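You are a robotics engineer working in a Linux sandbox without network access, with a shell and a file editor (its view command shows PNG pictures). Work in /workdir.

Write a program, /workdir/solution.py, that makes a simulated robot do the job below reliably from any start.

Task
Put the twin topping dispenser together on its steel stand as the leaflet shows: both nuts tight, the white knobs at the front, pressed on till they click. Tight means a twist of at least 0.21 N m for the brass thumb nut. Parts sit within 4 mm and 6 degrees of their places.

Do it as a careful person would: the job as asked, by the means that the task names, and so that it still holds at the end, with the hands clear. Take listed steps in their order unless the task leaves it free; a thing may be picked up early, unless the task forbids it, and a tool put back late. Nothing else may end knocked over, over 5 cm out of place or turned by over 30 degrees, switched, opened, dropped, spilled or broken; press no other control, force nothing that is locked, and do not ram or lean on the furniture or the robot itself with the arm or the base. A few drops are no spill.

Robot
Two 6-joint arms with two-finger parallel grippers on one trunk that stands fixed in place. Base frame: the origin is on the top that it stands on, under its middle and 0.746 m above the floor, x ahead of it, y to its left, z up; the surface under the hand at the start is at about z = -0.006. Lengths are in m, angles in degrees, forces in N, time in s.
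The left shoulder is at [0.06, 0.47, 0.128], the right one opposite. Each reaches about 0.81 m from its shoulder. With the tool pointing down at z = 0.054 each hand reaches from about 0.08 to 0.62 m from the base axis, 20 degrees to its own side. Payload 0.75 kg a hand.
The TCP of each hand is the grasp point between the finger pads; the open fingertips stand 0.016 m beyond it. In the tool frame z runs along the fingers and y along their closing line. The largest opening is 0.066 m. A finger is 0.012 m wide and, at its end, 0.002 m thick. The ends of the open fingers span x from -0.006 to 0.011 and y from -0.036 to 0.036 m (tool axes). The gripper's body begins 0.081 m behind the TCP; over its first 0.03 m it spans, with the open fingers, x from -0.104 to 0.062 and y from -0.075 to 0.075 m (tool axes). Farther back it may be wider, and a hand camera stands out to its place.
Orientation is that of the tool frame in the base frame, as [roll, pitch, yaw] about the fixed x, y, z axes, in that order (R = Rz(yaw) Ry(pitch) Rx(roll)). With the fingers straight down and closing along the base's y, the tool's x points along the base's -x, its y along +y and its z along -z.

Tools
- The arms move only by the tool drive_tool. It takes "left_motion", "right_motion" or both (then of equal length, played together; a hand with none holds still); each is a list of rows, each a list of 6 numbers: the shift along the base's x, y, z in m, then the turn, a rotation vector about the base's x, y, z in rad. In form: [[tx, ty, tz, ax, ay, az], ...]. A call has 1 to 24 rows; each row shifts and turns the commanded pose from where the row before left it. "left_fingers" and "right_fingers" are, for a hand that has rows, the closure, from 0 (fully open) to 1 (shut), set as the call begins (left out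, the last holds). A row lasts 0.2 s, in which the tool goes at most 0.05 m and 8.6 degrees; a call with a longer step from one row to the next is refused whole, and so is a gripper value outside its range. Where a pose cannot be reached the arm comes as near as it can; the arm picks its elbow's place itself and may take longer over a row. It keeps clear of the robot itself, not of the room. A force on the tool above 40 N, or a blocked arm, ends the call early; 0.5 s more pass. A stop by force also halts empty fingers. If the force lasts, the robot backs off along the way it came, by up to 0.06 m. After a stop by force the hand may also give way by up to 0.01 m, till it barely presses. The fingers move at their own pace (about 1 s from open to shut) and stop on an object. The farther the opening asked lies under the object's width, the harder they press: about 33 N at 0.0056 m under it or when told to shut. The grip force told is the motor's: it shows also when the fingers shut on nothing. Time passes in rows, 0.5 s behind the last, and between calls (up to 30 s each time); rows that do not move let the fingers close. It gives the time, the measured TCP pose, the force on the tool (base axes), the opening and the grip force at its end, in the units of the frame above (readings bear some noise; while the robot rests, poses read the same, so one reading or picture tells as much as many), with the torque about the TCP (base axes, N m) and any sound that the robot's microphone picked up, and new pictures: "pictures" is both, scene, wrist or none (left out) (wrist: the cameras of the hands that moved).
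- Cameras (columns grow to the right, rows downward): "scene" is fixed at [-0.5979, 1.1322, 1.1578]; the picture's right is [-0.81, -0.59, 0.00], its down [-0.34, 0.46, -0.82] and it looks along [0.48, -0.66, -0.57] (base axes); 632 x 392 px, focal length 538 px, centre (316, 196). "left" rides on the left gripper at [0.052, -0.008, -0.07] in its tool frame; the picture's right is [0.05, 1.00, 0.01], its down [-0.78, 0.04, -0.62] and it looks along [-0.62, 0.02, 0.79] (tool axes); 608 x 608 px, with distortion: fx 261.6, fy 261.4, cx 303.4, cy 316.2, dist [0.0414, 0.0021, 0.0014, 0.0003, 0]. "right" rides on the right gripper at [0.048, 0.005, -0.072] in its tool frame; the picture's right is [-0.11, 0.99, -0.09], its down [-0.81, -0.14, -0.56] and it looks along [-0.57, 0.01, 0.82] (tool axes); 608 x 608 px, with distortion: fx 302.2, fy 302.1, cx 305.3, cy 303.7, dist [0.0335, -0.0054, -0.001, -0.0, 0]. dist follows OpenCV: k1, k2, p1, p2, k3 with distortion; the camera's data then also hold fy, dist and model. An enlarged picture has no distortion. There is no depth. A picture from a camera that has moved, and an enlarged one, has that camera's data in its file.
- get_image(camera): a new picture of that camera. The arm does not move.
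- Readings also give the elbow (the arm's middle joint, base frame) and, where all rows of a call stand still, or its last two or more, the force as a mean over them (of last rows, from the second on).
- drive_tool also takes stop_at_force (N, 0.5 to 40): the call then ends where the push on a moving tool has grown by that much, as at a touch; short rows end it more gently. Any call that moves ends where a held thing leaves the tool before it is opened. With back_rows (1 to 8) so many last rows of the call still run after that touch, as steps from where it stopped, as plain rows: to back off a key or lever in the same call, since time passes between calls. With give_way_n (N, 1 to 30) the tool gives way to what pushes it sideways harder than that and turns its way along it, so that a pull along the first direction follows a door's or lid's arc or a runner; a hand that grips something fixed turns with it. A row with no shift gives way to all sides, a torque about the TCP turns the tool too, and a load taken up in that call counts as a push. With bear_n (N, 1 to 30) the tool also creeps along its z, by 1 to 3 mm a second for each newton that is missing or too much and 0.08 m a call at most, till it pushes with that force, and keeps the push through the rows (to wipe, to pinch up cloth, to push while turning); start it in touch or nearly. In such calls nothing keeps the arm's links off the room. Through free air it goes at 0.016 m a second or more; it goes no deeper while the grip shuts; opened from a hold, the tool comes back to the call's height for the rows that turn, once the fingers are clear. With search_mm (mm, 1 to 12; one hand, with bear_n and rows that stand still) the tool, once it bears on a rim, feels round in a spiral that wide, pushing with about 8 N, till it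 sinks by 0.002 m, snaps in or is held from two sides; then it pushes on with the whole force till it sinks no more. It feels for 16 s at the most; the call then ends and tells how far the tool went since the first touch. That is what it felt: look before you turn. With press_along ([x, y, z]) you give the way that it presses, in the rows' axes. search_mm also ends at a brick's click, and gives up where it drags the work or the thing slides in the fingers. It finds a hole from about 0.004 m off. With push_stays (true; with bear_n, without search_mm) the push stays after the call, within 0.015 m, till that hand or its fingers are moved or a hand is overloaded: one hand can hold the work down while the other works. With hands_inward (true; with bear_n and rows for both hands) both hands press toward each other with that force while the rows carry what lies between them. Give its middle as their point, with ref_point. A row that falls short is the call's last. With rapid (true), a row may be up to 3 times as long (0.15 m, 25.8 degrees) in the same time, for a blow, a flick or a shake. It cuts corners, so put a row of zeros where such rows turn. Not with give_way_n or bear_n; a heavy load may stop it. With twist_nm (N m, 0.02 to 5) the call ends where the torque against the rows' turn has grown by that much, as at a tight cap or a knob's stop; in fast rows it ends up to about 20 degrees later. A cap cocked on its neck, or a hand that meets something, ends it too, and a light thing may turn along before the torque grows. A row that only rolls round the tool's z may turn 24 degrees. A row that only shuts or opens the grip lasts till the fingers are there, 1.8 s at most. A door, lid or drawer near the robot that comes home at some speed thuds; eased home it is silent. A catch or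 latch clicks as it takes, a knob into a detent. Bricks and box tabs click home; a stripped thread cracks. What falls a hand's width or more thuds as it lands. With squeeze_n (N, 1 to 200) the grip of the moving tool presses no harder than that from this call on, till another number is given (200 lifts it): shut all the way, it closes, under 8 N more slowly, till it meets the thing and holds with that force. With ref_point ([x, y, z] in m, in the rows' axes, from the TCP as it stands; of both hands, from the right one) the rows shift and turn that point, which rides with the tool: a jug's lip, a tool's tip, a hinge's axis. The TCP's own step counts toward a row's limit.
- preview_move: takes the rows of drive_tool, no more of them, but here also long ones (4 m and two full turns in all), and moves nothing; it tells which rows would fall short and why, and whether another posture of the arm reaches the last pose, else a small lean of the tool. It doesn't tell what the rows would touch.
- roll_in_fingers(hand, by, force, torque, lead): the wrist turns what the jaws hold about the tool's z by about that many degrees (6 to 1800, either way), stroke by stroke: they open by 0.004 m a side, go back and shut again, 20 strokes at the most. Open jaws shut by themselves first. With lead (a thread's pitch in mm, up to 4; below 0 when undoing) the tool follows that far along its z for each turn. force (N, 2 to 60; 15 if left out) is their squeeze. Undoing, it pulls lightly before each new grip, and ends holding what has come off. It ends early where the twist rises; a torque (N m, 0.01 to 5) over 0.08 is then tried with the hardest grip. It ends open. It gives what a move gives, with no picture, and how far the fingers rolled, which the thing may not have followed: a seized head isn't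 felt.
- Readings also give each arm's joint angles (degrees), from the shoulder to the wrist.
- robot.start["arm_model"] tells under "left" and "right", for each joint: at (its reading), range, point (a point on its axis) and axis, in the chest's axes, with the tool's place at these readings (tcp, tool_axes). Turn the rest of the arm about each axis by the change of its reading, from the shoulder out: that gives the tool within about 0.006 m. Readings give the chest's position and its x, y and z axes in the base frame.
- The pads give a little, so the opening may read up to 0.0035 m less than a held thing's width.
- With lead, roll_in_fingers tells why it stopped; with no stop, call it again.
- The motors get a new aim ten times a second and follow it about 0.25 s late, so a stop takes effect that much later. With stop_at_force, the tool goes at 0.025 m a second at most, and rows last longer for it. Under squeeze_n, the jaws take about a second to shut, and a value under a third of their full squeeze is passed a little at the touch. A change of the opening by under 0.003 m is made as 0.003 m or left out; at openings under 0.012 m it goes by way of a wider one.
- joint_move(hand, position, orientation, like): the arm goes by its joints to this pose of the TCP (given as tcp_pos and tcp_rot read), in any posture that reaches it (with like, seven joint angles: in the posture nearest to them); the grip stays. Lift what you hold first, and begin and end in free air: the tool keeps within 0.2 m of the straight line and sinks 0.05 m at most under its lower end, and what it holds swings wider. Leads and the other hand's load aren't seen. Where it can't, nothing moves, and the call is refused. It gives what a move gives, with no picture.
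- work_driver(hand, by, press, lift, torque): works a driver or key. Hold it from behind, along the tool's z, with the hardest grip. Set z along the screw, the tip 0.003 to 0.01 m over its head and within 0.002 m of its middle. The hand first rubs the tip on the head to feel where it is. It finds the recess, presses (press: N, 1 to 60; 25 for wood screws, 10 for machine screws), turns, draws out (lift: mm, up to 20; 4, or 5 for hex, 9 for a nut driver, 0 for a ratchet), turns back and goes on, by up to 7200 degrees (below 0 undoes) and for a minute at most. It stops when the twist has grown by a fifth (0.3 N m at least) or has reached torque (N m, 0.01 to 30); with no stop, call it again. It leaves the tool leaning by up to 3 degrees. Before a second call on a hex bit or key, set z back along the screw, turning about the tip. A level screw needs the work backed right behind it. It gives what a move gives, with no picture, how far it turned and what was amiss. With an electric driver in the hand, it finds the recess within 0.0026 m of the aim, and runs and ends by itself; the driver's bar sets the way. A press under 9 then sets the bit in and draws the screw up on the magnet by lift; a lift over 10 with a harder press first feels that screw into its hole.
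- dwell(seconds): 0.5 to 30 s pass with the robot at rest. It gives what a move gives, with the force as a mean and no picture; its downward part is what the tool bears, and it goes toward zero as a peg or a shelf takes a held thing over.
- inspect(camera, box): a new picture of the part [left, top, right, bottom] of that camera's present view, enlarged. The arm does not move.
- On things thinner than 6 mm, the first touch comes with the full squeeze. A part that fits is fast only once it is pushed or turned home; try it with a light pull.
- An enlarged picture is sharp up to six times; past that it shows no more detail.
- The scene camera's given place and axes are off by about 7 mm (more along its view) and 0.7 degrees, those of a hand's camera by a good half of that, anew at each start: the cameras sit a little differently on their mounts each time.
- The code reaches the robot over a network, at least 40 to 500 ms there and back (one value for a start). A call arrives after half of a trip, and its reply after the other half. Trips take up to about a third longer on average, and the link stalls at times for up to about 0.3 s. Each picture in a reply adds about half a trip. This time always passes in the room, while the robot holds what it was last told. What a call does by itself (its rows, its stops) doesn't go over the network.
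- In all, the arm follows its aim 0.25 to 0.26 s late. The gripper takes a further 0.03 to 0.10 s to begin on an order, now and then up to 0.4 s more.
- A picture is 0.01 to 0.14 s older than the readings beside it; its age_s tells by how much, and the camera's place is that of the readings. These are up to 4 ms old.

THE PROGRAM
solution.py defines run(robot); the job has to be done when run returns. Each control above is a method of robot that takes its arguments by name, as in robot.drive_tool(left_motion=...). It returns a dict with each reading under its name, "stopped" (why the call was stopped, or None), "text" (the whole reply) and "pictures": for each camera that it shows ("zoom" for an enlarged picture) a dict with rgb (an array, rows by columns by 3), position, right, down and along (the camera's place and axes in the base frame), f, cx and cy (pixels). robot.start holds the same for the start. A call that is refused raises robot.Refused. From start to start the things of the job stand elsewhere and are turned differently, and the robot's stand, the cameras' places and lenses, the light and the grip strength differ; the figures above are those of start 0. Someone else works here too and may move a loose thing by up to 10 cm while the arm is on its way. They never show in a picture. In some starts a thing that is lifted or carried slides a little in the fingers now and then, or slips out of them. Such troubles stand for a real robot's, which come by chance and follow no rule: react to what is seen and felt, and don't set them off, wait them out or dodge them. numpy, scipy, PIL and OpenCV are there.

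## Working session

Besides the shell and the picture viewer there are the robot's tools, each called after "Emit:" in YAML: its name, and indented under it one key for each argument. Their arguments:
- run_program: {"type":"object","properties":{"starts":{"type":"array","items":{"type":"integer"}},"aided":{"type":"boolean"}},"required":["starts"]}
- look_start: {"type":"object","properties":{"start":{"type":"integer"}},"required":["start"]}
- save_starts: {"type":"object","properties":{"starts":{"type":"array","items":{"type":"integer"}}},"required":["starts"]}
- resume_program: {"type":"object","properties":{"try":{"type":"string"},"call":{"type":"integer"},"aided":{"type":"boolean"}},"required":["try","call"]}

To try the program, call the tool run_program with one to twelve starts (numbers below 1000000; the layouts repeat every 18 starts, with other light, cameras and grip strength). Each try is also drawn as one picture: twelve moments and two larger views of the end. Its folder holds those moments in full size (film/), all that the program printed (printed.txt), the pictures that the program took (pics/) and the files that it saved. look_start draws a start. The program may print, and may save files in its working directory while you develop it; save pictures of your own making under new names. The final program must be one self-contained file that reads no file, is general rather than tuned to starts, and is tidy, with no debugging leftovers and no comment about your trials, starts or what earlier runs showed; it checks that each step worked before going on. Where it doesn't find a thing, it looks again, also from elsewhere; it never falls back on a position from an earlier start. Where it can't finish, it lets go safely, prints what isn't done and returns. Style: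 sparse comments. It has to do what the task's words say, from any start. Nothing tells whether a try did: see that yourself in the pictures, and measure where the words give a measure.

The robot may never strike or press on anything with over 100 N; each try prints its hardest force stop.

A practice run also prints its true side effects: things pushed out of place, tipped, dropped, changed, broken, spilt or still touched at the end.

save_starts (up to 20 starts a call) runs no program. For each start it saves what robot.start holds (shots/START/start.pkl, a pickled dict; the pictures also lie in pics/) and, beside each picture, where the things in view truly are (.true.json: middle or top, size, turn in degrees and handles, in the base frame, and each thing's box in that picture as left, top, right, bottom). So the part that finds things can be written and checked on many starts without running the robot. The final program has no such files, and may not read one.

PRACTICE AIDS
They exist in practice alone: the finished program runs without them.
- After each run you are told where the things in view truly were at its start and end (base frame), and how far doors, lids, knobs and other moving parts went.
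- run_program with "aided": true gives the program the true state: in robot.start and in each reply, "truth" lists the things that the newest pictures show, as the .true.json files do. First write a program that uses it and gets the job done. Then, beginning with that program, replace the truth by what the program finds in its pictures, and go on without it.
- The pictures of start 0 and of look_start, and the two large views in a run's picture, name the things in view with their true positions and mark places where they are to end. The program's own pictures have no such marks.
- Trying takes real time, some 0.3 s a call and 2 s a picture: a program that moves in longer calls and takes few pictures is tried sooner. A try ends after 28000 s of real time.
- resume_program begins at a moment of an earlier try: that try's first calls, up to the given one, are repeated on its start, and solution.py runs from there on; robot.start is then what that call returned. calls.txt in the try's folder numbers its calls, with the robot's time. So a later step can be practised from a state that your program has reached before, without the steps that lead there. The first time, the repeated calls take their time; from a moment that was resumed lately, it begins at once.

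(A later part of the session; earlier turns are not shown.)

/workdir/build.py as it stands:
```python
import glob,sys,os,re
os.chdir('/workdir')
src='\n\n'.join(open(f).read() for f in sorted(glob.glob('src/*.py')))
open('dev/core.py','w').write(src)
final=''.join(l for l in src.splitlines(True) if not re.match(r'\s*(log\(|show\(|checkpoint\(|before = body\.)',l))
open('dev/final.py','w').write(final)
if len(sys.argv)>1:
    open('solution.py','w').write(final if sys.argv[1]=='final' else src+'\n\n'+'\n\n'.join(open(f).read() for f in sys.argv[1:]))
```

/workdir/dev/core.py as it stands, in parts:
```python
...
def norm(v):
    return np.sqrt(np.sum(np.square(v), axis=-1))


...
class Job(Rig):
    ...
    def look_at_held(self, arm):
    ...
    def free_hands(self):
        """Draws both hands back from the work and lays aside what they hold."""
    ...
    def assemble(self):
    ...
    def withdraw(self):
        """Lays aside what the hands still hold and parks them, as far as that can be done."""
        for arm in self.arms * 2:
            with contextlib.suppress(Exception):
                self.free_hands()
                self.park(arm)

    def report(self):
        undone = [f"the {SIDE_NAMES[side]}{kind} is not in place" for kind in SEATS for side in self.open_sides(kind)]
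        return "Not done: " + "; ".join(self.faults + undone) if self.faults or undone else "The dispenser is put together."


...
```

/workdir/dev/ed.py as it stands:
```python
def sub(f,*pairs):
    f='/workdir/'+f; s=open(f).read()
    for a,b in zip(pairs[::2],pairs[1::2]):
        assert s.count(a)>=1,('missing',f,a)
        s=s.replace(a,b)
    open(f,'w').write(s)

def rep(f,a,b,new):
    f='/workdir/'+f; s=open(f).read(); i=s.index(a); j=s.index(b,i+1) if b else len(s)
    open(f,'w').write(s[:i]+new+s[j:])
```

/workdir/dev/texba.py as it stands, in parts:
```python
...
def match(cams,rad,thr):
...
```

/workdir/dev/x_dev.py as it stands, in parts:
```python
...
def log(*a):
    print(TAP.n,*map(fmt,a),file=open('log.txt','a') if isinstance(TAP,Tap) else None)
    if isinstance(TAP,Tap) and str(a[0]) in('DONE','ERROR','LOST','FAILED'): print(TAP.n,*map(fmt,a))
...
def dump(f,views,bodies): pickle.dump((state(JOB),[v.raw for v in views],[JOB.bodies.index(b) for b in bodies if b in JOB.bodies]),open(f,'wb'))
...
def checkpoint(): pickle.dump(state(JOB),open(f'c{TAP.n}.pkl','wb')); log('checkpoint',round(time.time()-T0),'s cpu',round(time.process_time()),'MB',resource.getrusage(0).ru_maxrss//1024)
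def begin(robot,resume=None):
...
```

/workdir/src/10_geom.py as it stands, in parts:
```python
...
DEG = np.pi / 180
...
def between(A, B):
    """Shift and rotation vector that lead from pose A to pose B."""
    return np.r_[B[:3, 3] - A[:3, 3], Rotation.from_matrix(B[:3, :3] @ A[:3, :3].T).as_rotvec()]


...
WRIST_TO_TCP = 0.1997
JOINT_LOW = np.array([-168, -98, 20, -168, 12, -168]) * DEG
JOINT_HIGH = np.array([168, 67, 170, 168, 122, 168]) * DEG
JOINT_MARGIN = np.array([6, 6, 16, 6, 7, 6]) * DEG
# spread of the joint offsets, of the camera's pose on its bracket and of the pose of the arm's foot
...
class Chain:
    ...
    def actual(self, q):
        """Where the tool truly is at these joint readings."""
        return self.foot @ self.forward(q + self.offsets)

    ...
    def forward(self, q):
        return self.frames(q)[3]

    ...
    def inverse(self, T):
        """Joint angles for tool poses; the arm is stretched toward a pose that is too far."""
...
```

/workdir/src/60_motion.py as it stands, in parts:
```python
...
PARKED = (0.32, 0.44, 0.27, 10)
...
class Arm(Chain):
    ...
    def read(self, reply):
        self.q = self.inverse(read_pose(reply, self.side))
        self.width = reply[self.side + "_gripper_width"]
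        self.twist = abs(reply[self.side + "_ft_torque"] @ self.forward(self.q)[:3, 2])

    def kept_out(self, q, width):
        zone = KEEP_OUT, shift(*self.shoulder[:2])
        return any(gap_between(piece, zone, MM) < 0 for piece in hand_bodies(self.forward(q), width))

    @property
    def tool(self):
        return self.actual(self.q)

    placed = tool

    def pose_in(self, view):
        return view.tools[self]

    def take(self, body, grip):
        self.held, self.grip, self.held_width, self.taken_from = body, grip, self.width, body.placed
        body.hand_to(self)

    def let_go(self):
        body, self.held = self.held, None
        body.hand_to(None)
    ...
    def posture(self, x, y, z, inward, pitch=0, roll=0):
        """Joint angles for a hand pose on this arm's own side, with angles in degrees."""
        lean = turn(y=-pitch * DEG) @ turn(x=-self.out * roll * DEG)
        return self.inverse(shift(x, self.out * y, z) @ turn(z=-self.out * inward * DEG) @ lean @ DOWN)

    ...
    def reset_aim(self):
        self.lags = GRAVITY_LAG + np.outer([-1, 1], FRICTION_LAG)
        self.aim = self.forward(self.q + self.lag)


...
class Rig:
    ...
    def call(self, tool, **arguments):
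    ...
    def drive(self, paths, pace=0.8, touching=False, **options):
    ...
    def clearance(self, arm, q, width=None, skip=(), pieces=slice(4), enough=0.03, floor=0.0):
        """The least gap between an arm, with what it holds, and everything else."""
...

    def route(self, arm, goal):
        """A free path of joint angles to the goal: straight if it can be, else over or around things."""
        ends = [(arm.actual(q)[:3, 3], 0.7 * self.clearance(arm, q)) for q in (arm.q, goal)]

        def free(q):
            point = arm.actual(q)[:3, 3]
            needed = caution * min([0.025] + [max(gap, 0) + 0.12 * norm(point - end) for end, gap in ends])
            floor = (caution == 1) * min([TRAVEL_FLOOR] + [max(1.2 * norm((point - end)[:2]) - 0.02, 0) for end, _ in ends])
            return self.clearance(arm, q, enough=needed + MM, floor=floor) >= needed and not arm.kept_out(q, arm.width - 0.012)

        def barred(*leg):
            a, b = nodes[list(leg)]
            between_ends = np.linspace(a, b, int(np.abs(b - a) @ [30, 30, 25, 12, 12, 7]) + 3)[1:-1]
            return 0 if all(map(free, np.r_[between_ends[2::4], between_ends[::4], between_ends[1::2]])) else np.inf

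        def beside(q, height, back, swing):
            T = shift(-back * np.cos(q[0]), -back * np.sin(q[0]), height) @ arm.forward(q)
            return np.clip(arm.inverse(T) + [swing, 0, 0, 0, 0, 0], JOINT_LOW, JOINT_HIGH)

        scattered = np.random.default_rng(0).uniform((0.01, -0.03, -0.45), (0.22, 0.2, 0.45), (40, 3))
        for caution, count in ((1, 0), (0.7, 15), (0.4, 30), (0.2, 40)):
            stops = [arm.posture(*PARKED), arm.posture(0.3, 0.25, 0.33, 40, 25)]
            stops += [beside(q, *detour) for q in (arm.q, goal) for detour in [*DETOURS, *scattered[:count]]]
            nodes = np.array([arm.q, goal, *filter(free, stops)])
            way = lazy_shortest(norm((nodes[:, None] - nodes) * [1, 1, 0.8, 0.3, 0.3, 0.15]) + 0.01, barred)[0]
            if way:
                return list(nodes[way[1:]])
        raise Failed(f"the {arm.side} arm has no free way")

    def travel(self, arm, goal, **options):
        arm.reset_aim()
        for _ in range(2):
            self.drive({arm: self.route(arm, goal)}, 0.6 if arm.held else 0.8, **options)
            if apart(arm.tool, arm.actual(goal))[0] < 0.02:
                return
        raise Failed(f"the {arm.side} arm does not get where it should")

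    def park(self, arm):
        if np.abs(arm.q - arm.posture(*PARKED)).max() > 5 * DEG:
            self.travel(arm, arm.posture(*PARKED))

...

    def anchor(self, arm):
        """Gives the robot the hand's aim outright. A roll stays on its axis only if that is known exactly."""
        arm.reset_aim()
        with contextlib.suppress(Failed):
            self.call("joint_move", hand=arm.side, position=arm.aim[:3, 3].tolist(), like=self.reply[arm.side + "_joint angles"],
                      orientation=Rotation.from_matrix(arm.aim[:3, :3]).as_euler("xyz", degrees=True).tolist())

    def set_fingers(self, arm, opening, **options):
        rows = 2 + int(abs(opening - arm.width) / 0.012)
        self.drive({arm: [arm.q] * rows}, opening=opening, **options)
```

```bash
cd /workdir && cat dev/ed.py && cat > /tmp/e.py <<'E'
exec(open('/workdir/dev/ed.py').read())
sub('src/10_geom.py',"[-168, -98, 20, -168, 12, -168]","[-168, -98, 30, -168, 12, -168]","[6, 6, 16, 6, 7, 6]","[6, 6, 12, 6, 7, 6]")
sub('src/60_motion.py',
'''        self.width = reply[self.side + "_gripper_width"]
''','''        self.joints = np.delete(reply[self.side + "_joint angles"], 2) * DEG * self.signs
        self.width = reply[self.side + "_gripper_width"]
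''',
'''    def route(self, arm, goal):
        """A free path of joint angles to the goal: straight if it can be, else over or around things."""
        ends = [(arm.actual(q)[:3, 3], 0.7 * self.clearance(arm, q)) for q in (arm.q, goal)]
''','''    def route(self, arm, start, goal):
        """A free path of joint angles to the goal: straight if it can be, else over or around things."""
        ends = [(arm.actual(q)[:3, 3], 0.7 * self.clearance(arm, q)) for q in (start, goal)]
''',
"[swing, 0, 0, 0, 0, 0], JOINT_LOW, JOINT_HIGH)","[swing, 0, 0, 0, 0, 0], JOINT_LOW + JOINT_MARGIN, JOINT_HIGH)",
"for q in (arm.q, goal) for detour","for q in (start, goal) for detour",
"np.array([arm.q, goal, *filter","np.array([start, goal, *filter",
'''    def travel(self, arm, goal, **options):
        arm.reset_aim()
        for _ in range(2):
            self.drive({arm: self.route(arm, goal)}, 0.6 if arm.held else 0.8, **options)
''','''    def swing(self, arm, q):
        """Moves by the joints. Unlike rows, this gives the robot its aim and its posture outright."""
        arm.reset_aim()
        aim = arm.forward(q + arm.lag)
        self.call("joint_move", hand=arm.side, position=aim[:3, 3].tolist(), like=np.insert(q * arm.signs / DEG, 2, 0).tolist(),
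                  orientation=Rotation.from_matrix(aim[:3, :3]).as_euler("xyz", degrees=True).tolist())
        if not self.reply["stopped"]:
            arm.aim = aim

    def anchor(self, arm):
        """Makes sure that the rows to come start from the aim that they are reckoned from."""
        before = body.x if 0 else arm.tool, arm.q, arm.inverse(arm.aim)
        with contextlib.suppress(Failed):
            self.swing(arm, arm.joints if arm.flipped else arm.q)
        log("anchor", between(before[0], arm.tool), arm.side, arm.held and arm.held.kind, (np.r_[before[1], before[2], arm.q, arm.inverse(arm.aim)] / DEG).round(2).tolist(), arm.rising.astype(int).tolist())

    def travel(self, arm, goal, **options):
        for _ in range(3):
            if arm.flipped:
                self.swing(arm, self.route(arm, arm.joints, arm.posture(*PARKED))[0])
            self.anchor(arm)
            self.drive({arm: self.route(arm, arm.q, goal)}, 0.6 if arm.held else 0.8, **options)
''',
'''    @property
    def tool(self):
''','''    @property
    def flipped(self):
        """Whether the elbow or the wrist has gone over to its other side."""
        return np.abs(self.q - self.joints).max() > 5 * DEG

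    @property
    def tool(self):
''')
rep('src/60_motion.py','''    def anchor(self, arm):
        """Gives the robot''','    def set_fingers','')
E
python3 /tmp/e.py && grep -n "signs" src/*.py && cat > dev/x_flip.py <<'E'
RESUME=('060_start17',692)
def run(robot):
    job=begin(robot,RESUME)
    try:
        a=job.arms[0]; log('state',a.flipped,(a.q/DEG).round(1).tolist(),(a.joints/DEG).round(1).tolist())
        log('route',(np.array(job.route(a,a.joints,a.posture(*PARKED)))/DEG).round().tolist())
        job.park(a); log('state',a.flipped,(a.q/DEG).round(1).tolist(),(a.joints/DEG).round(1).tolist())
        if a.held: job.look_at_held(a)
    except Exception: log('ERROR',traceback.format_exc()[-600:])
    checkpoint()
E
python3 build.py dev/x_dev.py dev/x_flip.py
```

```text
def sub(f,*pairs):
    f='/workdir/'+f; s=open(f).read()
    for a,b in zip(pairs[::2],pairs[1::2]):
        assert s.count(a)>=1,('missing',f,a)
        s=s.replace(a,b)
    open(f,'w').write(s)

def rep(f,a,b,new):
    f='/workdir/'+f; s=open(f).read(); i=s.index(a); j=s.index(b,i+1) if b else len(s)
    open(f,'w').write(s[:i]+new+s[j:])
src/10_geom.py:126:        self.signs = np.array([mirrored, 1, 1, mirrored, 1, mirrored])
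src/60_motion.py:30:        self.joints = np.delete(reply[self.side + "_joint angles"], 2) * DEG * self.signs
src/60_motion.py:291:        self.call("joint_move", hand=arm.side, position=aim[:3, 3].tolist(), like=np.insert(q * arm.signs / DEG, 2, 0).tolist(),
```

Emit:
resume_program:
  try: "060_start17"
  call: 692

```text
start 17: the program ran to its end; ended at 1346 s after 1 calls; force stops 0; side effects: topping hopper0 is still touched; picture: runs/061_start17/film.png
truly, at the start (base frame, m): spill dish middle [0.225, -0.396, 0.005], turned -10.0 degrees; dispenser bridge middle [0.264, 0.091, 0.012], turned 90.0 degrees; topping chute middle [0.465, 0.457, 0.021], turned -31.0 degrees; paddle wheel middle [0.409, 0.396, 0.014], turned -92.0 degrees; topping hopper middle [0.669, 0.18, 0.053], turned -146.0 degrees; hopper lid middle [0.459, 0.272, 0.009], turned 119.0 degrees; topping chute middle [0.102, -0.246, 0.021], turned -95.0 degrees; paddle wheel middle [0.451, -0.143, 0.014], turned -111.0 degrees; topping hopper middle [0.473, -0.25, 0.053], turned 13.0 degrees; hopper lid middle [0.525, 0.026, 0.009], turned 24.0 degrees; brass thumb nut middle [0.347, 0.286, 0.003], turned -63.0 degrees; paddle knob middle [0.234, 0.397, 0.016], turned -118.0 degrees; brass thumb nut middle [0.174, -0.093, 0.003], turned -97.0 degrees; paddle knob middle [0.203, 0.334, 0.016], turned 64.0 degrees; dispenser stand middle [0.392, 0.068, 0.053], turned -91.0 degrees; bridge rest middle [0.264, 0.076, 0.002], turned -94.0 degrees
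truly, at the end (base frame, m): spill dish middle [0.391, 0.057, 0.017], turned -92.0 degrees; dispenser bridge middle [0.389, 0.057, 0.096], turned 88.0 degrees; topping chute middle [0.391, 0.104, 0.103], turned -92.0 degrees; paddle wheel middle [0.382, 0.104, 0.126], turned -91.0 degrees; topping hopper middle [0.391, 0.121, 0.398], turned -150.0 degrees; hopper lid middle [0.459, 0.272, 0.009], turned 119.0 degrees; topping chute middle [0.387, 0.011, 0.103], turned 86.0 degrees; paddle wheel middle [0.377, 0.011, 0.126], turned -94.0 degrees; topping hopper middle [0.388, 0.011, 0.176], turned -94.0 degrees; hopper lid middle [0.147, 0.0, 0.009], turned -30.0 degrees; brass thumb nut middle [0.395, 0.172, 0.108], turned -42.0 degrees; paddle knob middle [0.234, 0.397, 0.016], turned -118.0 degrees; brass thumb nut middle [0.385, -0.059, 0.108], turned -80.0 degrees; paddle knob middle [0.203, 0.334, 0.016], turned 64.0 degrees; dispenser stand middle [0.39, 0.056, 0.053], turned -92.0 degrees; wooden n letter middle [0.294, -0.778, 0.037], turned -89.0 degrees
693 ERROR position=aim[:3, 3].tolist(), like=np.insert(q * arm.signs / DEG, 2, 0).tolist(),
    ~~~~~~~~~^^^^^^^^^^^^^^^^^^^^^^^^^^^^^^^^^^^^^^^^^^^^^^^^^^^^^^^^^^^^^^^^^^^^^^^^^^^^^^^^^^^^^^^^^^^^^^^^^^^^^^^^^^^^^^^
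              orientation=Rotation.from_matrix(aim[:3, :3]).as_euler("xyz", degrees=True).tolist())
              ^^^^^^^^^^^^^^^^^^^^^^^^^^^^^^^^^^^^^^^^^^^^^^^^^^^^^^^^^^^^^^^^^^^^^^^^^^^^^^^^^^^^^
  File "solution.py", line 1192, in call
    raise Failed(f"the robot refused a move: {refusal}") from refusal
<run_path>.Failed: the robot refused a move: it found no way there; nothing moved
```

```bash
cd /workdir && cat runs/061_start17/log.txt | cut -c1-400 | head; sed -n 280,312p src/60_motion.py; ls runs | tail -3
```

```text
692 state True [-44.2, -15.7, 126.8, -175.1, 46.7, 149.9] [-44.3, -15.7, 126.9, 4.8, -46.7, -30.0]
692 route [[-7.0, -18.0, 101.0, -0.0, 97.0, 3.0]]
693 ERROR position=aim[:3, 3].tolist(), like=np.insert(q * arm.signs / DEG, 2, 0).tolist(),
    ~~~~~~~~~^^^^^^^^^^^^^^^^^^^^^^^^^^^^^^^^^^^^^^^^^^^^^^^^^^^^^^^^^^^^^^^^^^^^^^^^^^^^^^^^^^^^^^^^^^^^^^^^^^^^^^^^^^^^^^^
              orientation=Rotation.from_matrix(aim[:3, :3]).as_euler("xyz", degrees=True).tolist())
              ^^^^^^^^^^^^^^^^^^^^^^^^^^^^^^^^^^^^^^^^^^^^^^^^^^^^^^^^^^^^^^^^^^^^^^^^^^^^^^^^^^^^^
  File "solution.py", line 1192, in call
    raise Failed(f"the robot refused a move: {refusal}") from refusal
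<run_path>.Failed: the robot refused a move: it found no way there; nothing moved

            stops += [beside(q, *detour) for q in (start, goal) for detour in [*DETOURS, *scattered[:count]]]
            nodes = np.array([start, goal, *filter(free, stops)])
            way = lazy_shortest(norm((nodes[:, None] - nodes) * [1, 1, 0.8, 0.3, 0.3, 0.15]) + 0.01, barred)[0]
            if way:
                return list(nodes[way[1:]])
        raise Failed(f"the {arm.side} arm has no free way")

    def swing(self, arm, q):
        """Moves by the joints. Unlike rows, this gives the robot its aim and its posture outright."""
        arm.reset_aim()
        aim = arm.forward(q + arm.lag)
        self.call("joint_move", hand=arm.side, position=aim[:3, 3].tolist(), like=np.insert(q * arm.signs / DEG, 2, 0).tolist(),
                  orientation=Rotation.from_matrix(aim[:3, :3]).as_euler("xyz", degrees=True).tolist())
        if not self.reply["stopped"]:
            arm.aim = aim

    def anchor(self, arm):
        """Makes sure that the rows to come start from the aim that they are reckoned from."""
        before = body.x if 0 else arm.tool, arm.q, arm.inverse(arm.aim)
        with contextlib.suppress(Failed):
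            self.swing(arm, arm.joints if arm.flipped else arm.q)
        log("anchor", between(before[0], arm.tool), arm.side, arm.held and arm.held.kind, (np.r_[before[1], before[2], arm.q, arm.inverse(arm.aim)] / DEG).round(2).tolist(), arm.rising.astype(int).tolist())

    def travel(self, arm, goal, **options):
        for _ in range(3):
            if arm.flipped:
                self.swing(arm, self.route(arm, arm.joints, arm.posture(*PARKED))[0])
            self.anchor(arm)
            self.drive({arm: self.route(arm, arm.q, goal)}, 0.6 if arm.held else 0.8, **options)
            if apart(arm.tool, arm.actual(goal))[0] < 0.02:
                return
        raise Failed(f"the {arm.side} arm does not get where it should")

060_start17
060_start6
061_start17
```

```bash
cd /workdir && cat > dev/x_flip.py <<'E'
RESUME=('060_start17',692)
def run(robot):
    job=begin(robot,RESUME)
    a=job.arms[0]
    def st(): log('state',a.flipped,(a.q/DEG).round(1).tolist(),(a.joints/DEG).round(1).tolist(),a.tool[:3,3],job.reply['time'])
    st()
    def go(q):
        try: job.swing(a,np.array(q)*DEG); st(); return True
        except Failed as e: log('no',q,e)
    job.anchor(a); st()
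    j=a.joints/DEG
    for q in ([-44,-16,100,5,20,-30],[-44,-16,127,5,20,-30],[-44,-16,100,5,-10,-30],[-44,-16,90,5,10,-30],[-44,-16,90,5,50,-30],[-7,-18,101,0,97,3]): go(q)
    job.look_at_held(a)
    checkpoint()
E
python3 build.py dev/x_dev.py dev/x_flip.py
```

```text
(no output)
```

Emit:
resume_program:
  try: "060_start17"
  call: 692

```text
start 17: the program ran to its end; ended at 1356 s after 8 calls; force stops 0; side effects: topping hopper0 is still touched; picture: runs/062_start17/film.png
truly, at the start (base frame, m): spill dish middle [0.225, -0.396, 0.005], turned -10.0 degrees; dispenser bridge middle [0.264, 0.091, 0.012], turned 90.0 degrees; topping chute middle [0.465, 0.457, 0.021], turned -31.0 degrees; paddle wheel middle [0.409, 0.396, 0.014], turned -92.0 degrees; topping hopper middle [0.669, 0.18, 0.053], turned -146.0 degrees; hopper lid middle [0.459, 0.272, 0.009], turned 119.0 degrees; topping chute middle [0.102, -0.246, 0.021], turned -95.0 degrees; paddle wheel middle [0.451, -0.143, 0.014], turned -111.0 degrees; topping hopper middle [0.473, -0.25, 0.053], turned 13.0 degrees; hopper lid middle [0.525, 0.026, 0.009], turned 24.0 degrees; brass thumb nut middle [0.347, 0.286, 0.003], turned -63.0 degrees; paddle knob middle [0.234, 0.397, 0.016], turned -118.0 degrees; brass thumb nut middle [0.174, -0.093, 0.003], turned -97.0 degrees; paddle knob middle [0.203, 0.334, 0.016], turned 64.0 degrees; dispenser stand middle [0.392, 0.068, 0.053], turned -91.0 degrees; bridge rest middle [0.264, 0.076, 0.002], turned -94.0 degrees
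truly, at the end (base frame, m): spill dish middle [0.391, 0.057, 0.017], turned -92.0 degrees; dispenser bridge middle [0.389, 0.057, 0.096], turned 88.0 degrees; topping chute middle [0.391, 0.103, 0.103], turned -92.0 degrees; paddle wheel middle [0.382, 0.103, 0.126], turned -92.0 degrees; topping hopper middle [0.297, 0.438, 0.235], turned -97.0 degrees; hopper lid middle [0.459, 0.272, 0.009], turned 119.0 degrees; topping chute middle [0.387, 0.011, 0.103], turned 86.0 degrees; paddle wheel middle [0.377, 0.011, 0.126], turned -94.0 degrees; topping hopper middle [0.388, 0.011, 0.176], turned -94.0 degrees; hopper lid middle [0.147, 0.0, 0.009], turned -30.0 degrees; brass thumb nut middle [0.395, 0.172, 0.107], turned -42.0 degrees; paddle knob middle [0.234, 0.397, 0.016], turned -118.0 degrees; brass thumb nut middle [0.385, -0.059, 0.108], turned -80.0 degrees; paddle knob middle [0.203, 0.334, 0.016], turned 64.0 degrees; knob rest middle [0.218, 0.365, 0.0], turned -116.0 degrees; wooden n letter middle [0.294, -0.778, 0.037], turned -89.0 degrees
```

```bash
cd /workdir && cat runs/062_start17/log.txt | cut -c1-400 | head -30
```

```text
692 state True [-44.2, -15.7, 126.8, -175.1, 46.7, 149.9] [-44.3, -15.7, 126.9, 4.8, -46.7, -30.0] [363.5 162.5 416.4] 1.35e+03
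693 anchor [-0.5 -0.0 -1.9 | 0.2 0.1 0.1] left hopper [-44.2, -15.7, 126.83, -175.08, 46.71, 149.86, -102.56, -5.27, 100.63, 94.57, 74.83, -165.49, -44.29, -15.74, 127.11, -175.23, 46.73, 150.11, -44.41, -16.78, 126.96, -175.17, 47.09, 149.97] [0, 0, 1, 1, 0, 0]
693 state True [-44.3, -15.7, 127.1, -175.2, 46.7, 150.1] [-44.3, -15.7, 127.1, 4.8, -46.7, -29.9] [363.0 162.5 414.6] 1.35e+03
694 state False [-44.2, -15.9, 101.2, 5.0, 19.5, -29.8] [-44.1, -15.9, 101.3, 4.7, 19.5, -29.5] [398.9 152.3 400.3] 1.35e+03
695 state False [-44.1, -17.7, 125.8, 3.6, 19.0, -28.9] [-44.2, -17.7, 125.8, 3.6, 19.0, -28.9] [355.4 192.2 213.3] 1.35e+03
696 state True [-44.1, -16.7, 101.2, -173.7, 10.0, 148.5] [-44.2, -16.8, 101.2, 5.5, -9.9, -30.6] [388.0 149.7 520.7] 1.35e+03
697 state False [-44.2, -16.7, 91.2, 5.1, 9.3, -30.1] [-44.2, -16.7, 91.3, 4.7, 9.3, -29.6] [392.2 155.2 527.9] 1.35e+03
698 state False [-44.2, -16.7, 90.8, 4.9, 49.5, -30.0] [-44.2, -16.7, 90.9, 5.0, 49.5, -30.0] [371.8 186.9 399.3] 1.35e+03
699 state False [-7.0, -18.1, 101.1, -0.4, 96.3, 3.1] [-7.1, -18.1, 101.2, -0.4, 96.4, 3.0] [315.2 437.9 268.4] 1.36e+03
700 held [3.7 -1.0 -2.4 | -0.8 -2.8 0.0] 0.677
700 checkpoint 18 s cpu 1 MB 263
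```

```bash
cd /workdir && cat > /tmp/e.py <<'E'
exec(open('/workdir/dev/ed.py').read())
rep('src/60_motion.py','''    def anchor(self, arm):''','''            self.drive({arm: self.route(arm, arm.q''','''    def anchor(self, arm):
        """Makes sure that the rows to come start from the posture and the aim that they are reckoned from."""
        if np.abs(arm.q - arm.joints).max() > 5 * DEG:
            upright = self.route(arm, arm.joints, arm.posture(*PARKED))[0]
            for q in np.linspace(arm.joints, upright, int(np.abs(upright - arm.joints).max() / (30 * DEG)) + 2)[1:]:
                self.swing(arm, q)
        before = body.x if 0 else arm.tool, arm.q, arm.inverse(arm.aim)
        with contextlib.suppress(Failed):
            self.swing(arm, arm.q)
        log("anchor", between(before[0], arm.tool), arm.side, arm.held and arm.held.kind, (np.r_[before[1], before[2], arm.q, arm.inverse(arm.aim)] / DEG).round(2).tolist(), arm.rising.astype(int).tolist())

    def travel(self, arm, goal, **options):
        for _ in range(3):
            self.anchor(arm)
''')
rep('src/60_motion.py','''    @property
    def flipped''','''    @property
    def tool''','')
E
python3 /tmp/e.py; cat > dev/x_flip.py <<'E'
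RESUME=('060_start14',54)
def run(robot):
    job=begin(robot,RESUME)
    try:
        job.free_hands(); job.assemble(); job.withdraw(); log('DONE',job.report())
    except Exception: log('ERROR',traceback.format_exc()[-260:])
    checkpoint()
E
python3 build.py dev/x_dev.py dev/x_flip.py
```

```text
(no output)
```

Emit:
resume_program:
  try: "060_start14"
  call: 54

```text
start 14: the program ran to its end; ended at 1794 s after 891 calls; force stops 0; side effects: none; picture: runs/063_start14/film.png
truly, at the start (base frame, m): spill dish middle [0.188, -0.342, 0.006], turned 119.0 degrees; dispenser bridge middle [0.203, 0.034, 0.013], turned -112.0 degrees; topping chute middle [0.519, 0.196, 0.023], turned -60.0 degrees; paddle wheel middle [0.501, 0.369, 0.016], turned -95.0 degrees; topping hopper middle [0.559, 0.025, 0.057], turned 14.0 degrees; hopper lid middle [0.38, 0.262, 0.01], turned 63.0 degrees; topping chute middle [0.341, -0.239, 0.023], turned 59.0 degrees; paddle wheel middle [0.32, -0.31, 0.016], turned -108.0 degrees; topping hopper middle [0.47, -0.247, 0.057], turned 19.0 degrees; hopper lid middle [0.332, -0.428, 0.01], turned -5.0 degrees; brass thumb nut middle [0.27, 0.25, 0.004], turned -97.0 degrees; paddle knob middle [0.196, 0.292, 0.018], turned 77.0 degrees; brass thumb nut middle [0.216, -0.146, 0.004], turned -85.0 degrees; paddle knob middle [0.197, 0.217, 0.018], turned -86.0 degrees; dispenser stand middle [0.366, 0.013, 0.057], turned -93.0 degrees; bridge rest middle [0.203, 0.034, 0.003], turned -112.0 degrees
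truly, at the end (base frame, m): spill dish middle [0.366, 0.014, 0.019], turned -93.0 degrees; dispenser bridge middle [0.366, 0.012, 0.101], turned -93.0 degrees; topping chute middle [0.369, 0.06, 0.108], turned -94.0 degrees; topping hopper middle [0.369, 0.061, 0.184], turned 86.0 degrees; hopper lid middle [0.37, 0.061, 0.249], turned 86.0 degrees; topping hopper middle [0.363, -0.035, 0.184], turned -93.0 degrees; hopper lid middle [0.363, -0.034, 0.249], turned 87.0 degrees; brass thumb nut middle [0.372, 0.132, 0.113], turned -161.0 degrees; paddle knob middle [0.327, 0.063, 0.132], turned -93.0 degrees; brass thumb nut middle [0.359, -0.107, 0.113], turned -148.0 degrees; paddle knob middle [0.322, -0.033, 0.132], turned -92.0 degrees; knob rest middle [0.197, 0.255, 0.001], turned -90.0 degrees; leaflet middle [0.635, -0.329, 0.128], turned -94.0 degrees
945 DONE The dispenser is put together.
```

```bash
cd /workdir; grep -v "anchor\|trim\|measure\|stroke\| at \|slide" runs/063_start14/log.txt | cut -c1-200 | grep -v "look\|held\|width\|checkpoint" | head -70; cat > /tmp/a.py <<'E'
import sys,re,ast,glob; sys.path.insert(0,'/workdir/dev')
from core import *
import pickle
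np.set_printoptions(suppress=True,linewidth=200,precision=2)
D=[]
for run in sys.argv[1:]:
  for l in open(f'/workdir/runs/{run}/log.txt'):
    m=re.match(r'(\d+) anchor \[(.*?)\] (\w+) (\w+) (\[.*?\]) (\[.*\])',l)
    if m: D.append((int(m[1]),np.array(m[2].replace('|','').split(),float),m[3],m[4],np.reshape(ast.literal_eval(m[5]),(4,6)),np.array(ast.literal_eval(m[6]))))
J=np.array([d[1] for d in D]); print(len(D),J.mean(0),J.std(0),np.abs(J).max(0))
for d in sorted(D,key=lambda d:-norm(d[1][:3]))[:8]: print(d[0],d[1],d[2],d[3],d[4][0],d[4][1]-d[4][0],d[5])
pickle.dump(D,open('/tmp/D.pkl','wb'))
E
python3 /tmp/a.py 063_start14
```

```text
65 == dish 0 right 0 lean 10 0.0536 [55.0, 44.0, 59.0, 8.0, 70.0, -33.0]
101 seated [0.7 1.3 -1.1 | 0.4 0.8 0.2] 0.604
101 == bridge 0 right 0 lean 20 0.0536 [53.0, 34.0, 64.0, 14.0, 67.0, -36.0]
143 seated [0.5 -1.1 -1.2 | 0.1 0.0 0.1] 0.716
143 == nut -1 right 0 lean 0 0.0287 [49.0, 24.0, 76.0, 2.0, 82.0, -6.0]
302 stand [0.7 0.3 1.0 | -0.0 0.0 0.0] 0.593 0.451
304 seated [-0.2 -0.9 -1.1 | 0.3 0.8 0.0] 0.636
304 == nut 1 left 0 lean 0 0.0287 [-47.0, 22.0, 80.0, 0.0, 79.0, -3.0]
465 stand [-0.3 0.9 -0.7 | 0.0 -0.0 -0.1] 0.667 0.504
467 seated [-0.4 -0.3 -1.0 | 0.4 -0.5 0.0] 0.605
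467 == chute -1 right 0 lean 10 0.044 [52.0, 31.0, 65.0, 8.0, 77.0, -35.0]
505 seated [-0.0 -0.2 -0.3 | 0.1 0.1 1.3] 0.663
505 == chute 1 left 0 lean 20 0.044 [-48.0, 23.0, 80.0, -16.0, 64.0, 52.0]
555 seated [-0.7 0.7 -0.1 | 0.1 0.4 0.1] 0.631
555 == wheel -1 right 0 lean 0 0.0233 [50.0, 26.0, 68.0, 11.0, 76.0, 52.0]
596 seated [-1.4 0.4 -0.1 | 15.2 0.3 1.4] 0.661
596 == wheel 1 left 0 lean 10 0.0233 [-52.0, 19.0, 81.0, -2.0, 63.0, -48.0]
638 refit [0.54, 0.35, 0.37, 0.62]
638 seated [-0.4 0.9 -0.1 | 45.4 0.4 -0.0] 0.624
638 == hopper -1 right 0 lean 40 0.0536 [68.0, 23.0, 66.0, -36.0, 80.0, -104.0]
705 seated [-1.3 0.8 0.4 | 0.0 -0.1 0.2] 0.631
705 == hopper 1 left 0 lean 40 0.0536 [-69.0, 15.0, 80.0, 38.0, 72.0, -73.0]
755 refit [0.54, 0.54]
755 seated [-0.6 -0.3 -0.1 | -0.0 -0.2 -1.0] 0.546
755 == knob -1 left 0 lean 50 0.0329 [-77.0, 24.0, 93.0, 68.0, 45.0, 49.0]
761 bore 0.988 -1
790 on [-45.6 0.7 54.2]
791 push 9 16.3 [-43.7 1.5 56.2]
792   > drive_tool heard: snap
792 push 11 16.3 [-41.6 1.7 57.1]
797 stand [0.4 0.1 1.6 | 0.0 0.0 0.2] 0.507 0.357
799 seated [-1.2 0.2 -0.3 | -0.0 0.2 0.5] 0.623
801 seated [0.0 -0.1 -0.2 | 0.1 -0.1 -0.3] 0.606
801 == knob 1 left 0 lean 40 0.0329 [-68.0, 6.0, 114.0, 58.0, 30.0, 61.0]
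808 bore 0.997 -1
845 on [-44.5 1.2 52.1]
846 push 9 20.2 [-44.1 1.6 51.3]
847   > drive_tool heard: snap
847 push 11 20.2 [-41.4 3.1 53.6]
852 stand [0.0 0.3 -1.9 | -0.0 0.0 -0.1] 0.588 0.465
854 seated [0.3 0.5 -0.2 | 0.0 0.3 0.4] 0.639
856 seated [-0.1 -0.4 -0.1 | -0.0 -0.1 -0.1] 0.634
856 == lid -1 right 0 lean 40 0.0115 [68.0, 24.0, 59.0, -36.0, 86.0, -108.0]
896 seated [-1.1 -0.6 -0.4 | 0.0 0.1 -0.1] 0.708
896 == lid 1 left 0 lean 30 0.0354 [-44.0, 17.0, 66.0, -23.0, 78.0, 51.0]
941 seated [0.7 -1.2 -0.3 | -0.0 0.3 -0.3] 0.726
945 DONE The dispenser is put together.
97 [ 0.19 -0.04 -0.95 -0.01 -0.01  0.01] [0.56 0.52 1.49 0.18 0.16 0.12] [1.4 1.7 5.3 0.5 0.4 0.4]
307 [ 0.9 -0.3 -5.3  0.5  0.2 -0. ] left None [-34.1   46.41  50.51 -66.37  84.    94.91] [-0.11 -0.08 -0.54 -0.03 -0.39  0.03] [0 1 0 0 0 1]
558 [ 0.7  0.5 -5.  -0.1  0.2  0.1] right None [ 32.35  40.83  49.98  55.29  88.59 -87.44] [ 0.02 -0.84 -0.13  0.42 -0.21 -0.48] [0 1 0 1 1 0]
323 [ 1.3  0.2 -4.4 -0.3 -0.  -0.2] right None [ 29.49  53.44  34.63  68.02  91.64 -86.64] [ 0.12  0.04 -1.68  0.71  0.43 -0.02] [1 1 0 1 0 0]
574 [ 1.  -0.2 -4.   0.3  0.2  0.1] left None [-27.4   36.71  61.02 -65.9   89.81  98.64] [-0.15 -0.71 -0.21 -0.55 -0.23  0.23] [0 1 0 0 0 1]
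59 [-0.3 -0.4 -4.  -0.   0.   0.1] right dish [ 54.96  45.61  52.84   2.74  83.25 -30.4 ] [-0.12  0.33 -1.44  0.29  0.98 -0.51] [0 1 1 1 0 0]
944 [-0.7  0.7 -3.8 -0.5  0.1  0.4] right None [ 72.24  -6.44 105.07 -55.95  32.35  66.7 ] [ 0.2  -0.19 -0.16 -0.11 -0.3  -0.1 ] [1 1 1 0 0 1]
81 [ 1.2 -0.2 -3.5  0.1  0.2  0.2] left None [-24.59  30.53  60.07 -38.01  93.44  95.1 ] [-0.21 -0.36 -0.86 -0.48 -0.06  0.21] [0 1 0 0 0 1]
122 [ 0.4 -0.2 -3.5  0.2  0.3 -0. ] left None [-22.26  34.25  72.17 -64.78  90.71 108.43] [-0.18 -0.26 -0.9  -0.61 -0.04  0.2 ] [0 1 0 0 0 1]
```

```bash
cd /workdir && cat src/45_find.py && python3 -c "
import json,glob
f=sorted(glob.glob('shots/0/**/*.true.json',recursive=True))[0]; print(open(f).read()[:900])"
```

```text
# ---------------------------------------------------------------- finding things on the table

COUNTS = {"bridge": 1, "dish": 1, "wheel": 2, "nut": 2, "knob": 2, "lid": 2, "chute": 2, "hopper": 2}
# brightness, redness and blueness against the table's, each with its spread
COLOURS = {"table": ((0, 0, 0), (0.25, 0.04, 0.035)),
           "stand": ((0.45, 0.1, 0.08), (0.35, 0.09, 0.09)),
           "leaflet": ((0.3, 0.09, 0.05), (0.3, 0.09, 0.09)),
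           "knob": ((0.55, 0.11, 0.08), (0.25, 0.09, 0.09)),
           "bridge": ((-0.4, -0.04, 0.4), (0.45, 0.15, 0.12)),
           "dish": ((-0.75, 0.09, 0.12), (0.45, 0.09, 0.09)),
           "lid": ((-0.6, 0.09, 0.12), (0.45, 0.09, 0.09)),
           "chute": ((-0.65, 0.05, 0.13), (0.45, 0.09, 0.09)),
           "hopper": ((-0.25, 0.05, 0.12), (0.3, 0.07, 0.07)),
           "wheel": ((-0.45, 1.05, 0.1), (0.5, 0.25, 0.22)),
           "nut": ((-0.3, 0.28, -0.8), (0.4, 0.22, 0.22))}
SURE, CLEAR = 0.36, 0.46
SCALES = np.arange(0.89, 1.135, 0.01).round(2)
REST_HEIGHTS = {"bridge": 11.4, "knob": 4.8}
# roll and pitch, in degrees, with which a part can lie on the table after a fall
TUMBLED = {"bridge": [(0, 0)], "knob": [(0, 0), (0, 90)], "nut": [(0, 90), (180, 0)],
           "chute": [(90, 0), (0, 90), (67.4, 0), (0, 71.6), (180, 0)], "hopper": [(91.9, 0), (0, 90), (0, 72)]}


def lying(shape, roll=0, pitch=0, height=0):
    """The pose of a shape that rests at a height, with its middle over the origin."""
    T = turn(x=roll * DEG, y=pitch * DEG)
    return shift(*-apply(T, shape.middle)[:2], height - apply(T, shape.corners)[:, 2].min()) @ T


def top_colours(views, table):
    """The table and what lies on it, seen from above in the terms of COLOURS; not a number where no view shows it."""
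    grid, layers = level_grid(table + 18 * MM), []
    for view in views:
        pixels = view.project(grid)
        seen = view.shows(pixels, 2) & (sample(view.fingers, pixels) == 0) & (view.eye[2] - table > 0.5 * norm(grid - view.eye))
        layer = np.log(sample(view.rgb, pixels).astype(np.float32) + 8)
        if seen.any():
            green = layer[seen] @ [-1, 2, -1]
            layer -= np.median(layer[seen][green >= np.quantile(green, 0.3)], 0)
        layers.append(np.where(seen[..., None], layer, np.nan))
    layers = np.sort(layers, 0)
    median = np.take_along_axis(layers, (np.isfinite(layers).sum(0, keepdims=True) - 1) // 2, 0)[0]
    colours = median @ np.array([[1 / 3, 1, 0], [1 / 3, -1, -1], [1 / 3, 0, 1]])
    colours[..., 0] = np.maximum(colours[..., 0], -0.9)
    return colours


def table_area(colours):
    bare = cv2.morphologyEx(np.uint8(norm(colours / COLOURS["table"][1]) < 2), cv2.MORPH_OPEN, np.ones((5, 5)))
    patches = cv2.findContours(bare, cv2.RETR_EXTERNAL, cv2.CHAIN_APPROX_SIMPLE)[0]
    inner = [p for p in patches if cv2.contourArea(p) > 300 and np.abs(TOP_Y[0] + CELL * p[..., 0]).min() < 0.45]
    top = cv2.fillConvexPoly(np.zeros_like(bare), cv2.convexHull(np.concatenate(inner)), 1) if inner else bare
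    return cv2.dilate(top, np.ones((15, 15)))


def likeness(colours, kind):
    own, table = (np.exp(-0.5 * norm((colours - COLOURS[k][0]) / COLOURS[k][1]) ** 2) for k in (kind, "table"))
    return np.nan_to_num(own / (own + table + 0.1)).astype(np.float32)


def stamp(image, corners, origin, value):
    """Fills the ground under these corners in a map of the table."""
    cells = np.round((corners[:, :2] - origin) / CELL).astype(np.int32)
    return cv2.fillConvexPoly(image, cv2.convexHull(cells[:, ::-1].copy()), value)


def spots(like, corners, count):
    """The places and headings where a map of likeness best has the shape of these corners."""
    corners = corners[corners[:, 2] < 0.045]
    half = int(norm(corners[:, :2]).max() / CELL) + 6
    best, headings = np.full(like.shape, -1.0), np.zeros(like.shape)
    for angle in np.arange(-90, 90, 3 if half > 38 else 15) * DEG:
        inside = stamp(np.zeros((2 * half + 1,) * 2, np.float32), apply(turn(z=angle), corners), -half * CELL, 1)
        around = cv2.dilate(inside, np.ones((9, 9))) - inside
        score = cv2.filter2D(like, -1, inside / inside.sum() - 0.6 * around / around.sum(), borderType=cv2.BORDER_CONSTANT)
        best, headings = np.maximum(best, score), np.where(score > best, angle, headings)
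    grid = level_grid(0)
    for _ in range(count):
        peak = np.unravel_index(best.argmax(), best.shape)
        if best[peak] < 0.12:
            return
        yield grid[peak][:2], headings[peak]
        best[norm(grid - grid[peak]) < 0.035] = -1


def edge_field(view):
    """The picture's edges as their doubled directions, spread over a few pixels."""
    if view.field is None:
        dx, dy = (cv2.Sobel(view.tones, cv2.CV_32F, *order, scale=0.25) for order in ((1, 0), (0, 1)))
        doubled = np.stack([(dx * dx - dy * dy).sum(2), 2 * (dx * dy).sum(2)], -1)
        slope = np.sqrt(norm(doubled))
        strength = np.maximum(slope - view.grain, 0)
        clearness = strength / (cv2.dilate(strength, np.ones((5, 5))) + 2 * view.grain + 4)
        view.field = blur(unit(doubled) * clearness[..., None], 1.0)
    return view.field


def slide(body, views, reach):
    """Shifts a body over the table to where its outline best meets the edges, and tells how well."""
    steps = np.arange(-reach, reach + MM, 2 * MM)
    shifts = np.stack(np.meshgrid(steps, steps), -1).reshape(-1, 2).astype(np.float32)
    total, count = np.zeros(len(shifts)), 10
    for view in views:
        outline = Outline(view, body, gap=6)
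        if outline:
            points = outline.points()[:, None]
            motion = (view.project(points + np.eye(3)[:2] * MM) - view.project(points)).astype(np.float32) / MM
            x, y = outline.across.T
            field = sample(edge_field(view), outline.pixels[:, None].astype(np.float32) + shifts @ motion)
            total += np.einsum("psk,kp->s", field, np.float32([x * x - y * y, 2 * x * y]))
            count += len(outline)
    body.pose = shift(*shifts[total.argmax()]) @ body.pose
    return total.max() / count


def headings_to_try(kind, shape, lie, guess):
    if kind in ("stand", "bridge", "dish"):
        return guess + np.arange(-5, 6) * DEG
    if abs(lie[2, :3] @ ROUND_ABOUT.get(kind, (0, 0, 0))) > 0.99:
        return [0]
    whole = np.pi if abs(lie[2, 2]) > 0.99 and kind != "wheel" else 2 * np.pi
    return np.arange(0, whole, 5 * MM / norm(apply(lie, shape.corners)[:, :2]).max())


def best_fitting(trials, views, others, reach, rough_views=4):
    """The one of these roughly placed bodies that the views bear out best."""
    def fitted(body):
        if views:
            fit({body: LYING}, views, others, 2 * MM, 0.5 * MM)
            body.agreement = agreement(body, views, others)
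        return body.agreement

    level = trials[0].pose[2, 3]
    best = max(sorted(trials, key=lambda body: -slide(body, views[:rough_views], reach))[:4], key=fitted)
    twins = [Body(best.kind, best.shape, stepped(best.pose, np.r_[0, 0, level - best.pose[2, 3], 0, 0, angle * MM / best.shape.radius]))
             for angle in range(-2, 3)]
    twin = max(twins, key=lambda body: slide(body, views, 0.012))
    return twin if fitted(twin) > best.agreement else best


def candidates(kind, shape, lie, like, count, views, others):
    """Bodies that lie this way, fitted at the likeliest spots till so many are clearly seen."""
    clear = []
    for place, guess in spots(like, apply(lie, shape.corners), 12):
        if len(clear) < count and all(norm(place - b.middle[:2]) > 0.75 * shape.radius for b in clear):
            trials = [Body(kind, shape, shift(*place) @ turn(z=angle) @ lie) for angle in headings_to_try(kind, shape, lie, guess)]
            near = best_views(trials[0], views, others + clear, 7)
            body = best_fitting(trials, near, others + clear, np.clip(shape.radius / 3, 0.014, 0.04))
            if body.agreement > SURE and all(norm(body.middle - b.middle) > 0.025 for b in others + clear):
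                clear += [body] * int(body.agreement > CLEAR)
                yield body


def find(rig, kind, count, colours, views, tumbled=False):
    """Up to so many bodies of a kind that are not known yet."""
    shape, like = shape_of(kind, rig.scale), likeness(colours, kind) * table_area(colours)
    for taken, pose in rig.fixtures + [(b.shape, b.placed) for b in rig.bodies]:
        corners = apply(pose, taken.corners)
        if corners[:, 2].min() < rig.table + 0.045:
            stamp(like, corners[corners[:, 2] < rig.table + 0.045], (TOP_X[0], TOP_Y[0]), 0)
    usual, rated, found = (0, 0, REST_HEIGHTS.get(kind, 0) * MM * rig.scale), [], []
    for way in [usual] + TUMBLED.get(kind, []) * tumbled:
        lie = shift(z=rig.table) @ lying(shape, *way)
        rated += [(b.agreement + 0.03 * (way is usual), b) for b in candidates(kind, shape, lie, like, count, views, rig.bodies)]
    log("rated", kind, [(round(r, 2), fmt(b.middle), round(b.pose[2, 2], 2)) for r, b in rated]) if len(rated) != count and kind != "nut" else None
    for _, body in sorted(rated, key=lambda option: -option[0]):
        if all(norm(body.middle - b.middle) > max(0.75 * shape.radius, 0.025) for b in found):
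            found.append(body)
    return found[:count]


def bored_end(knob, view):
    """Toward which end of its x a knob is open, told by whether the end in view has a dark middle."""
    end = np.sign(apply(inv(knob.pose), view.eye)[0])
    rings = apply(ALONG_X, np.array([circle(radius, 13 * end) for radius in (3, 11.5)]) * knob.shape.high[0] / 13)
    middle, rim = np.median(sample(view.rgb, view.project(apply(knob.pose, rings))).mean(2), 1)
    log("bore", middle / rim, end)
    return end if middle < 0.88 * rim else -end


def rough_scale(table, colours, views):
    """The scale that the dispenser's parts share."""
    scores = np.zeros(len(SCALES))
    for kind in ("stand", "bridge"):
        shape = shape_of(kind, 1.0)
        for place, guess in spots(likeness(colours, kind), shape.corners, 1):
            level = shift(*place, table + REST_HEIGHTS.get(kind, 0) * MM)
            trials = [Body(kind, shape, level @ turn(z=angle)) for angle in guess + np.arange(-5, 6) * DEG]
            near = best_views(trials[0], views, [], 4)
            pose = max(trials, key=lambda body: slide(body, near, 0.036)).pose
            scores += [slide(Body(kind, shape_of(kind, scale), pose), near, 0.036) for scale in SCALES]
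    return SCALES[scores.argmax()]


def find_leaflet(table, colours, views, stand):
    """The board with the leaflet, found by the long white edge at its foot."""
    white = stamp(likeness(colours, "leaflet"), apply(stand.pose, 1.1 * stand.shape.corners), (TOP_X[0], TOP_Y[0]), 0)
    edges = np.maximum(white - np.roll(white, 6, 0), 0) * (level_grid(0)[..., 0] > 0.3)
    for place, guess in spots(edges * table_area(colours), Shape([box(6, 205, 1)]).corners, 1):
        trials = [Body("leaflet", shape_of("leaflet", scale), shift(*place, table) @ turn(z=guess + angle) @ shift(0.085 * scale))
                  for scale in SCALES for angle in np.linspace(-1.5, 1.5, 4) * DEG]
        near = best_views(trials[len(trials) // 2], views, [], 7)
        yield best_fitting(trials, near, [], 0.024, len(near))


def find_rest(knobs, table, views, others):
    """The wooden rest on which the knobs lie, across it or lengthwise."""
    trials = [Body("rest", shape_of("rest", scale), shift(*knob.pose[:2, 3], table)
                   @ turn(z=heading(knob.pose) + (quarter + angle) * DEG) @ shift(0.036 * scale))
              for knob in knobs[:1] for quarter in range(0, 360, 90) for angle in range(-12, 13, 4) for scale in SCALES[3:-5:2]]
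    if trials:
        return best_fitting(trials, best_views(knobs[0], views, others, 7), others, 0.01)


def growth(bodies, views, others):
    """By what factor the pictures show these bodies larger than their shapes."""
    moment, weight = 0.0, 1e-9
    for body, view in itertools.product(bodies, views):
        outline = Outline(view, body, others)
        if outline:
            miss, trust = outline.search(5).misses(2)
            effect = np.sum(outline.gradients() * (outline.points() - body.pose[:3, 3]), 1)
            moment, weight = moment + trust @ (effect * miss), weight + trust @ effect ** 2
    return 1 + moment / weight
{"time_s": 0.0, "things": [{"name": "spill dish", "centre": [0.198, -0.482, 0.005], "size": [0.183, 0.06, 0.022], "yaw": -87.0, "tilt": 0, "foot_top_z": [-0.006, 0.015]}, {"name": "dispenser bridge", "centre": [0.199, -0.047, 0.009], "size": [0.301, 0.06, 0.009], "yaw": 95.0, "tilt": 0, "foot_top_z": [0.005, 0.014]}, {"name": "topping chute", "centre": [0.219, 0.401, 0.023], "size": [0.06, 0.049, 0.058], "yaw": -151.0, "tilt": 0, "foot_top_z": [-0.006, 0.052]}, {"name": "paddle wheel", "centre": [0.246, 0.307, 0.016], "size": [0.048, 0.044, 0.077], "yaw": -50.0, "tilt": 90, "foot_top_z": [-0.006, 0.037]}, {"name": "topping hopper", "centre": [0.464, 0.275, 0.061], "size": [0.068, 0.103, 0.134], "yaw": -59.0, "tilt": 0, "foot_top_z": [-0.006, 0.128], "box": [-19, 174, 163, 312]}, {"name": "hopper lid", "centre": [0.421, 0.395, 0.009], "size": [0.062, 0.105, 0.03], "yaw": 61.0, "tilt": 0, 
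```

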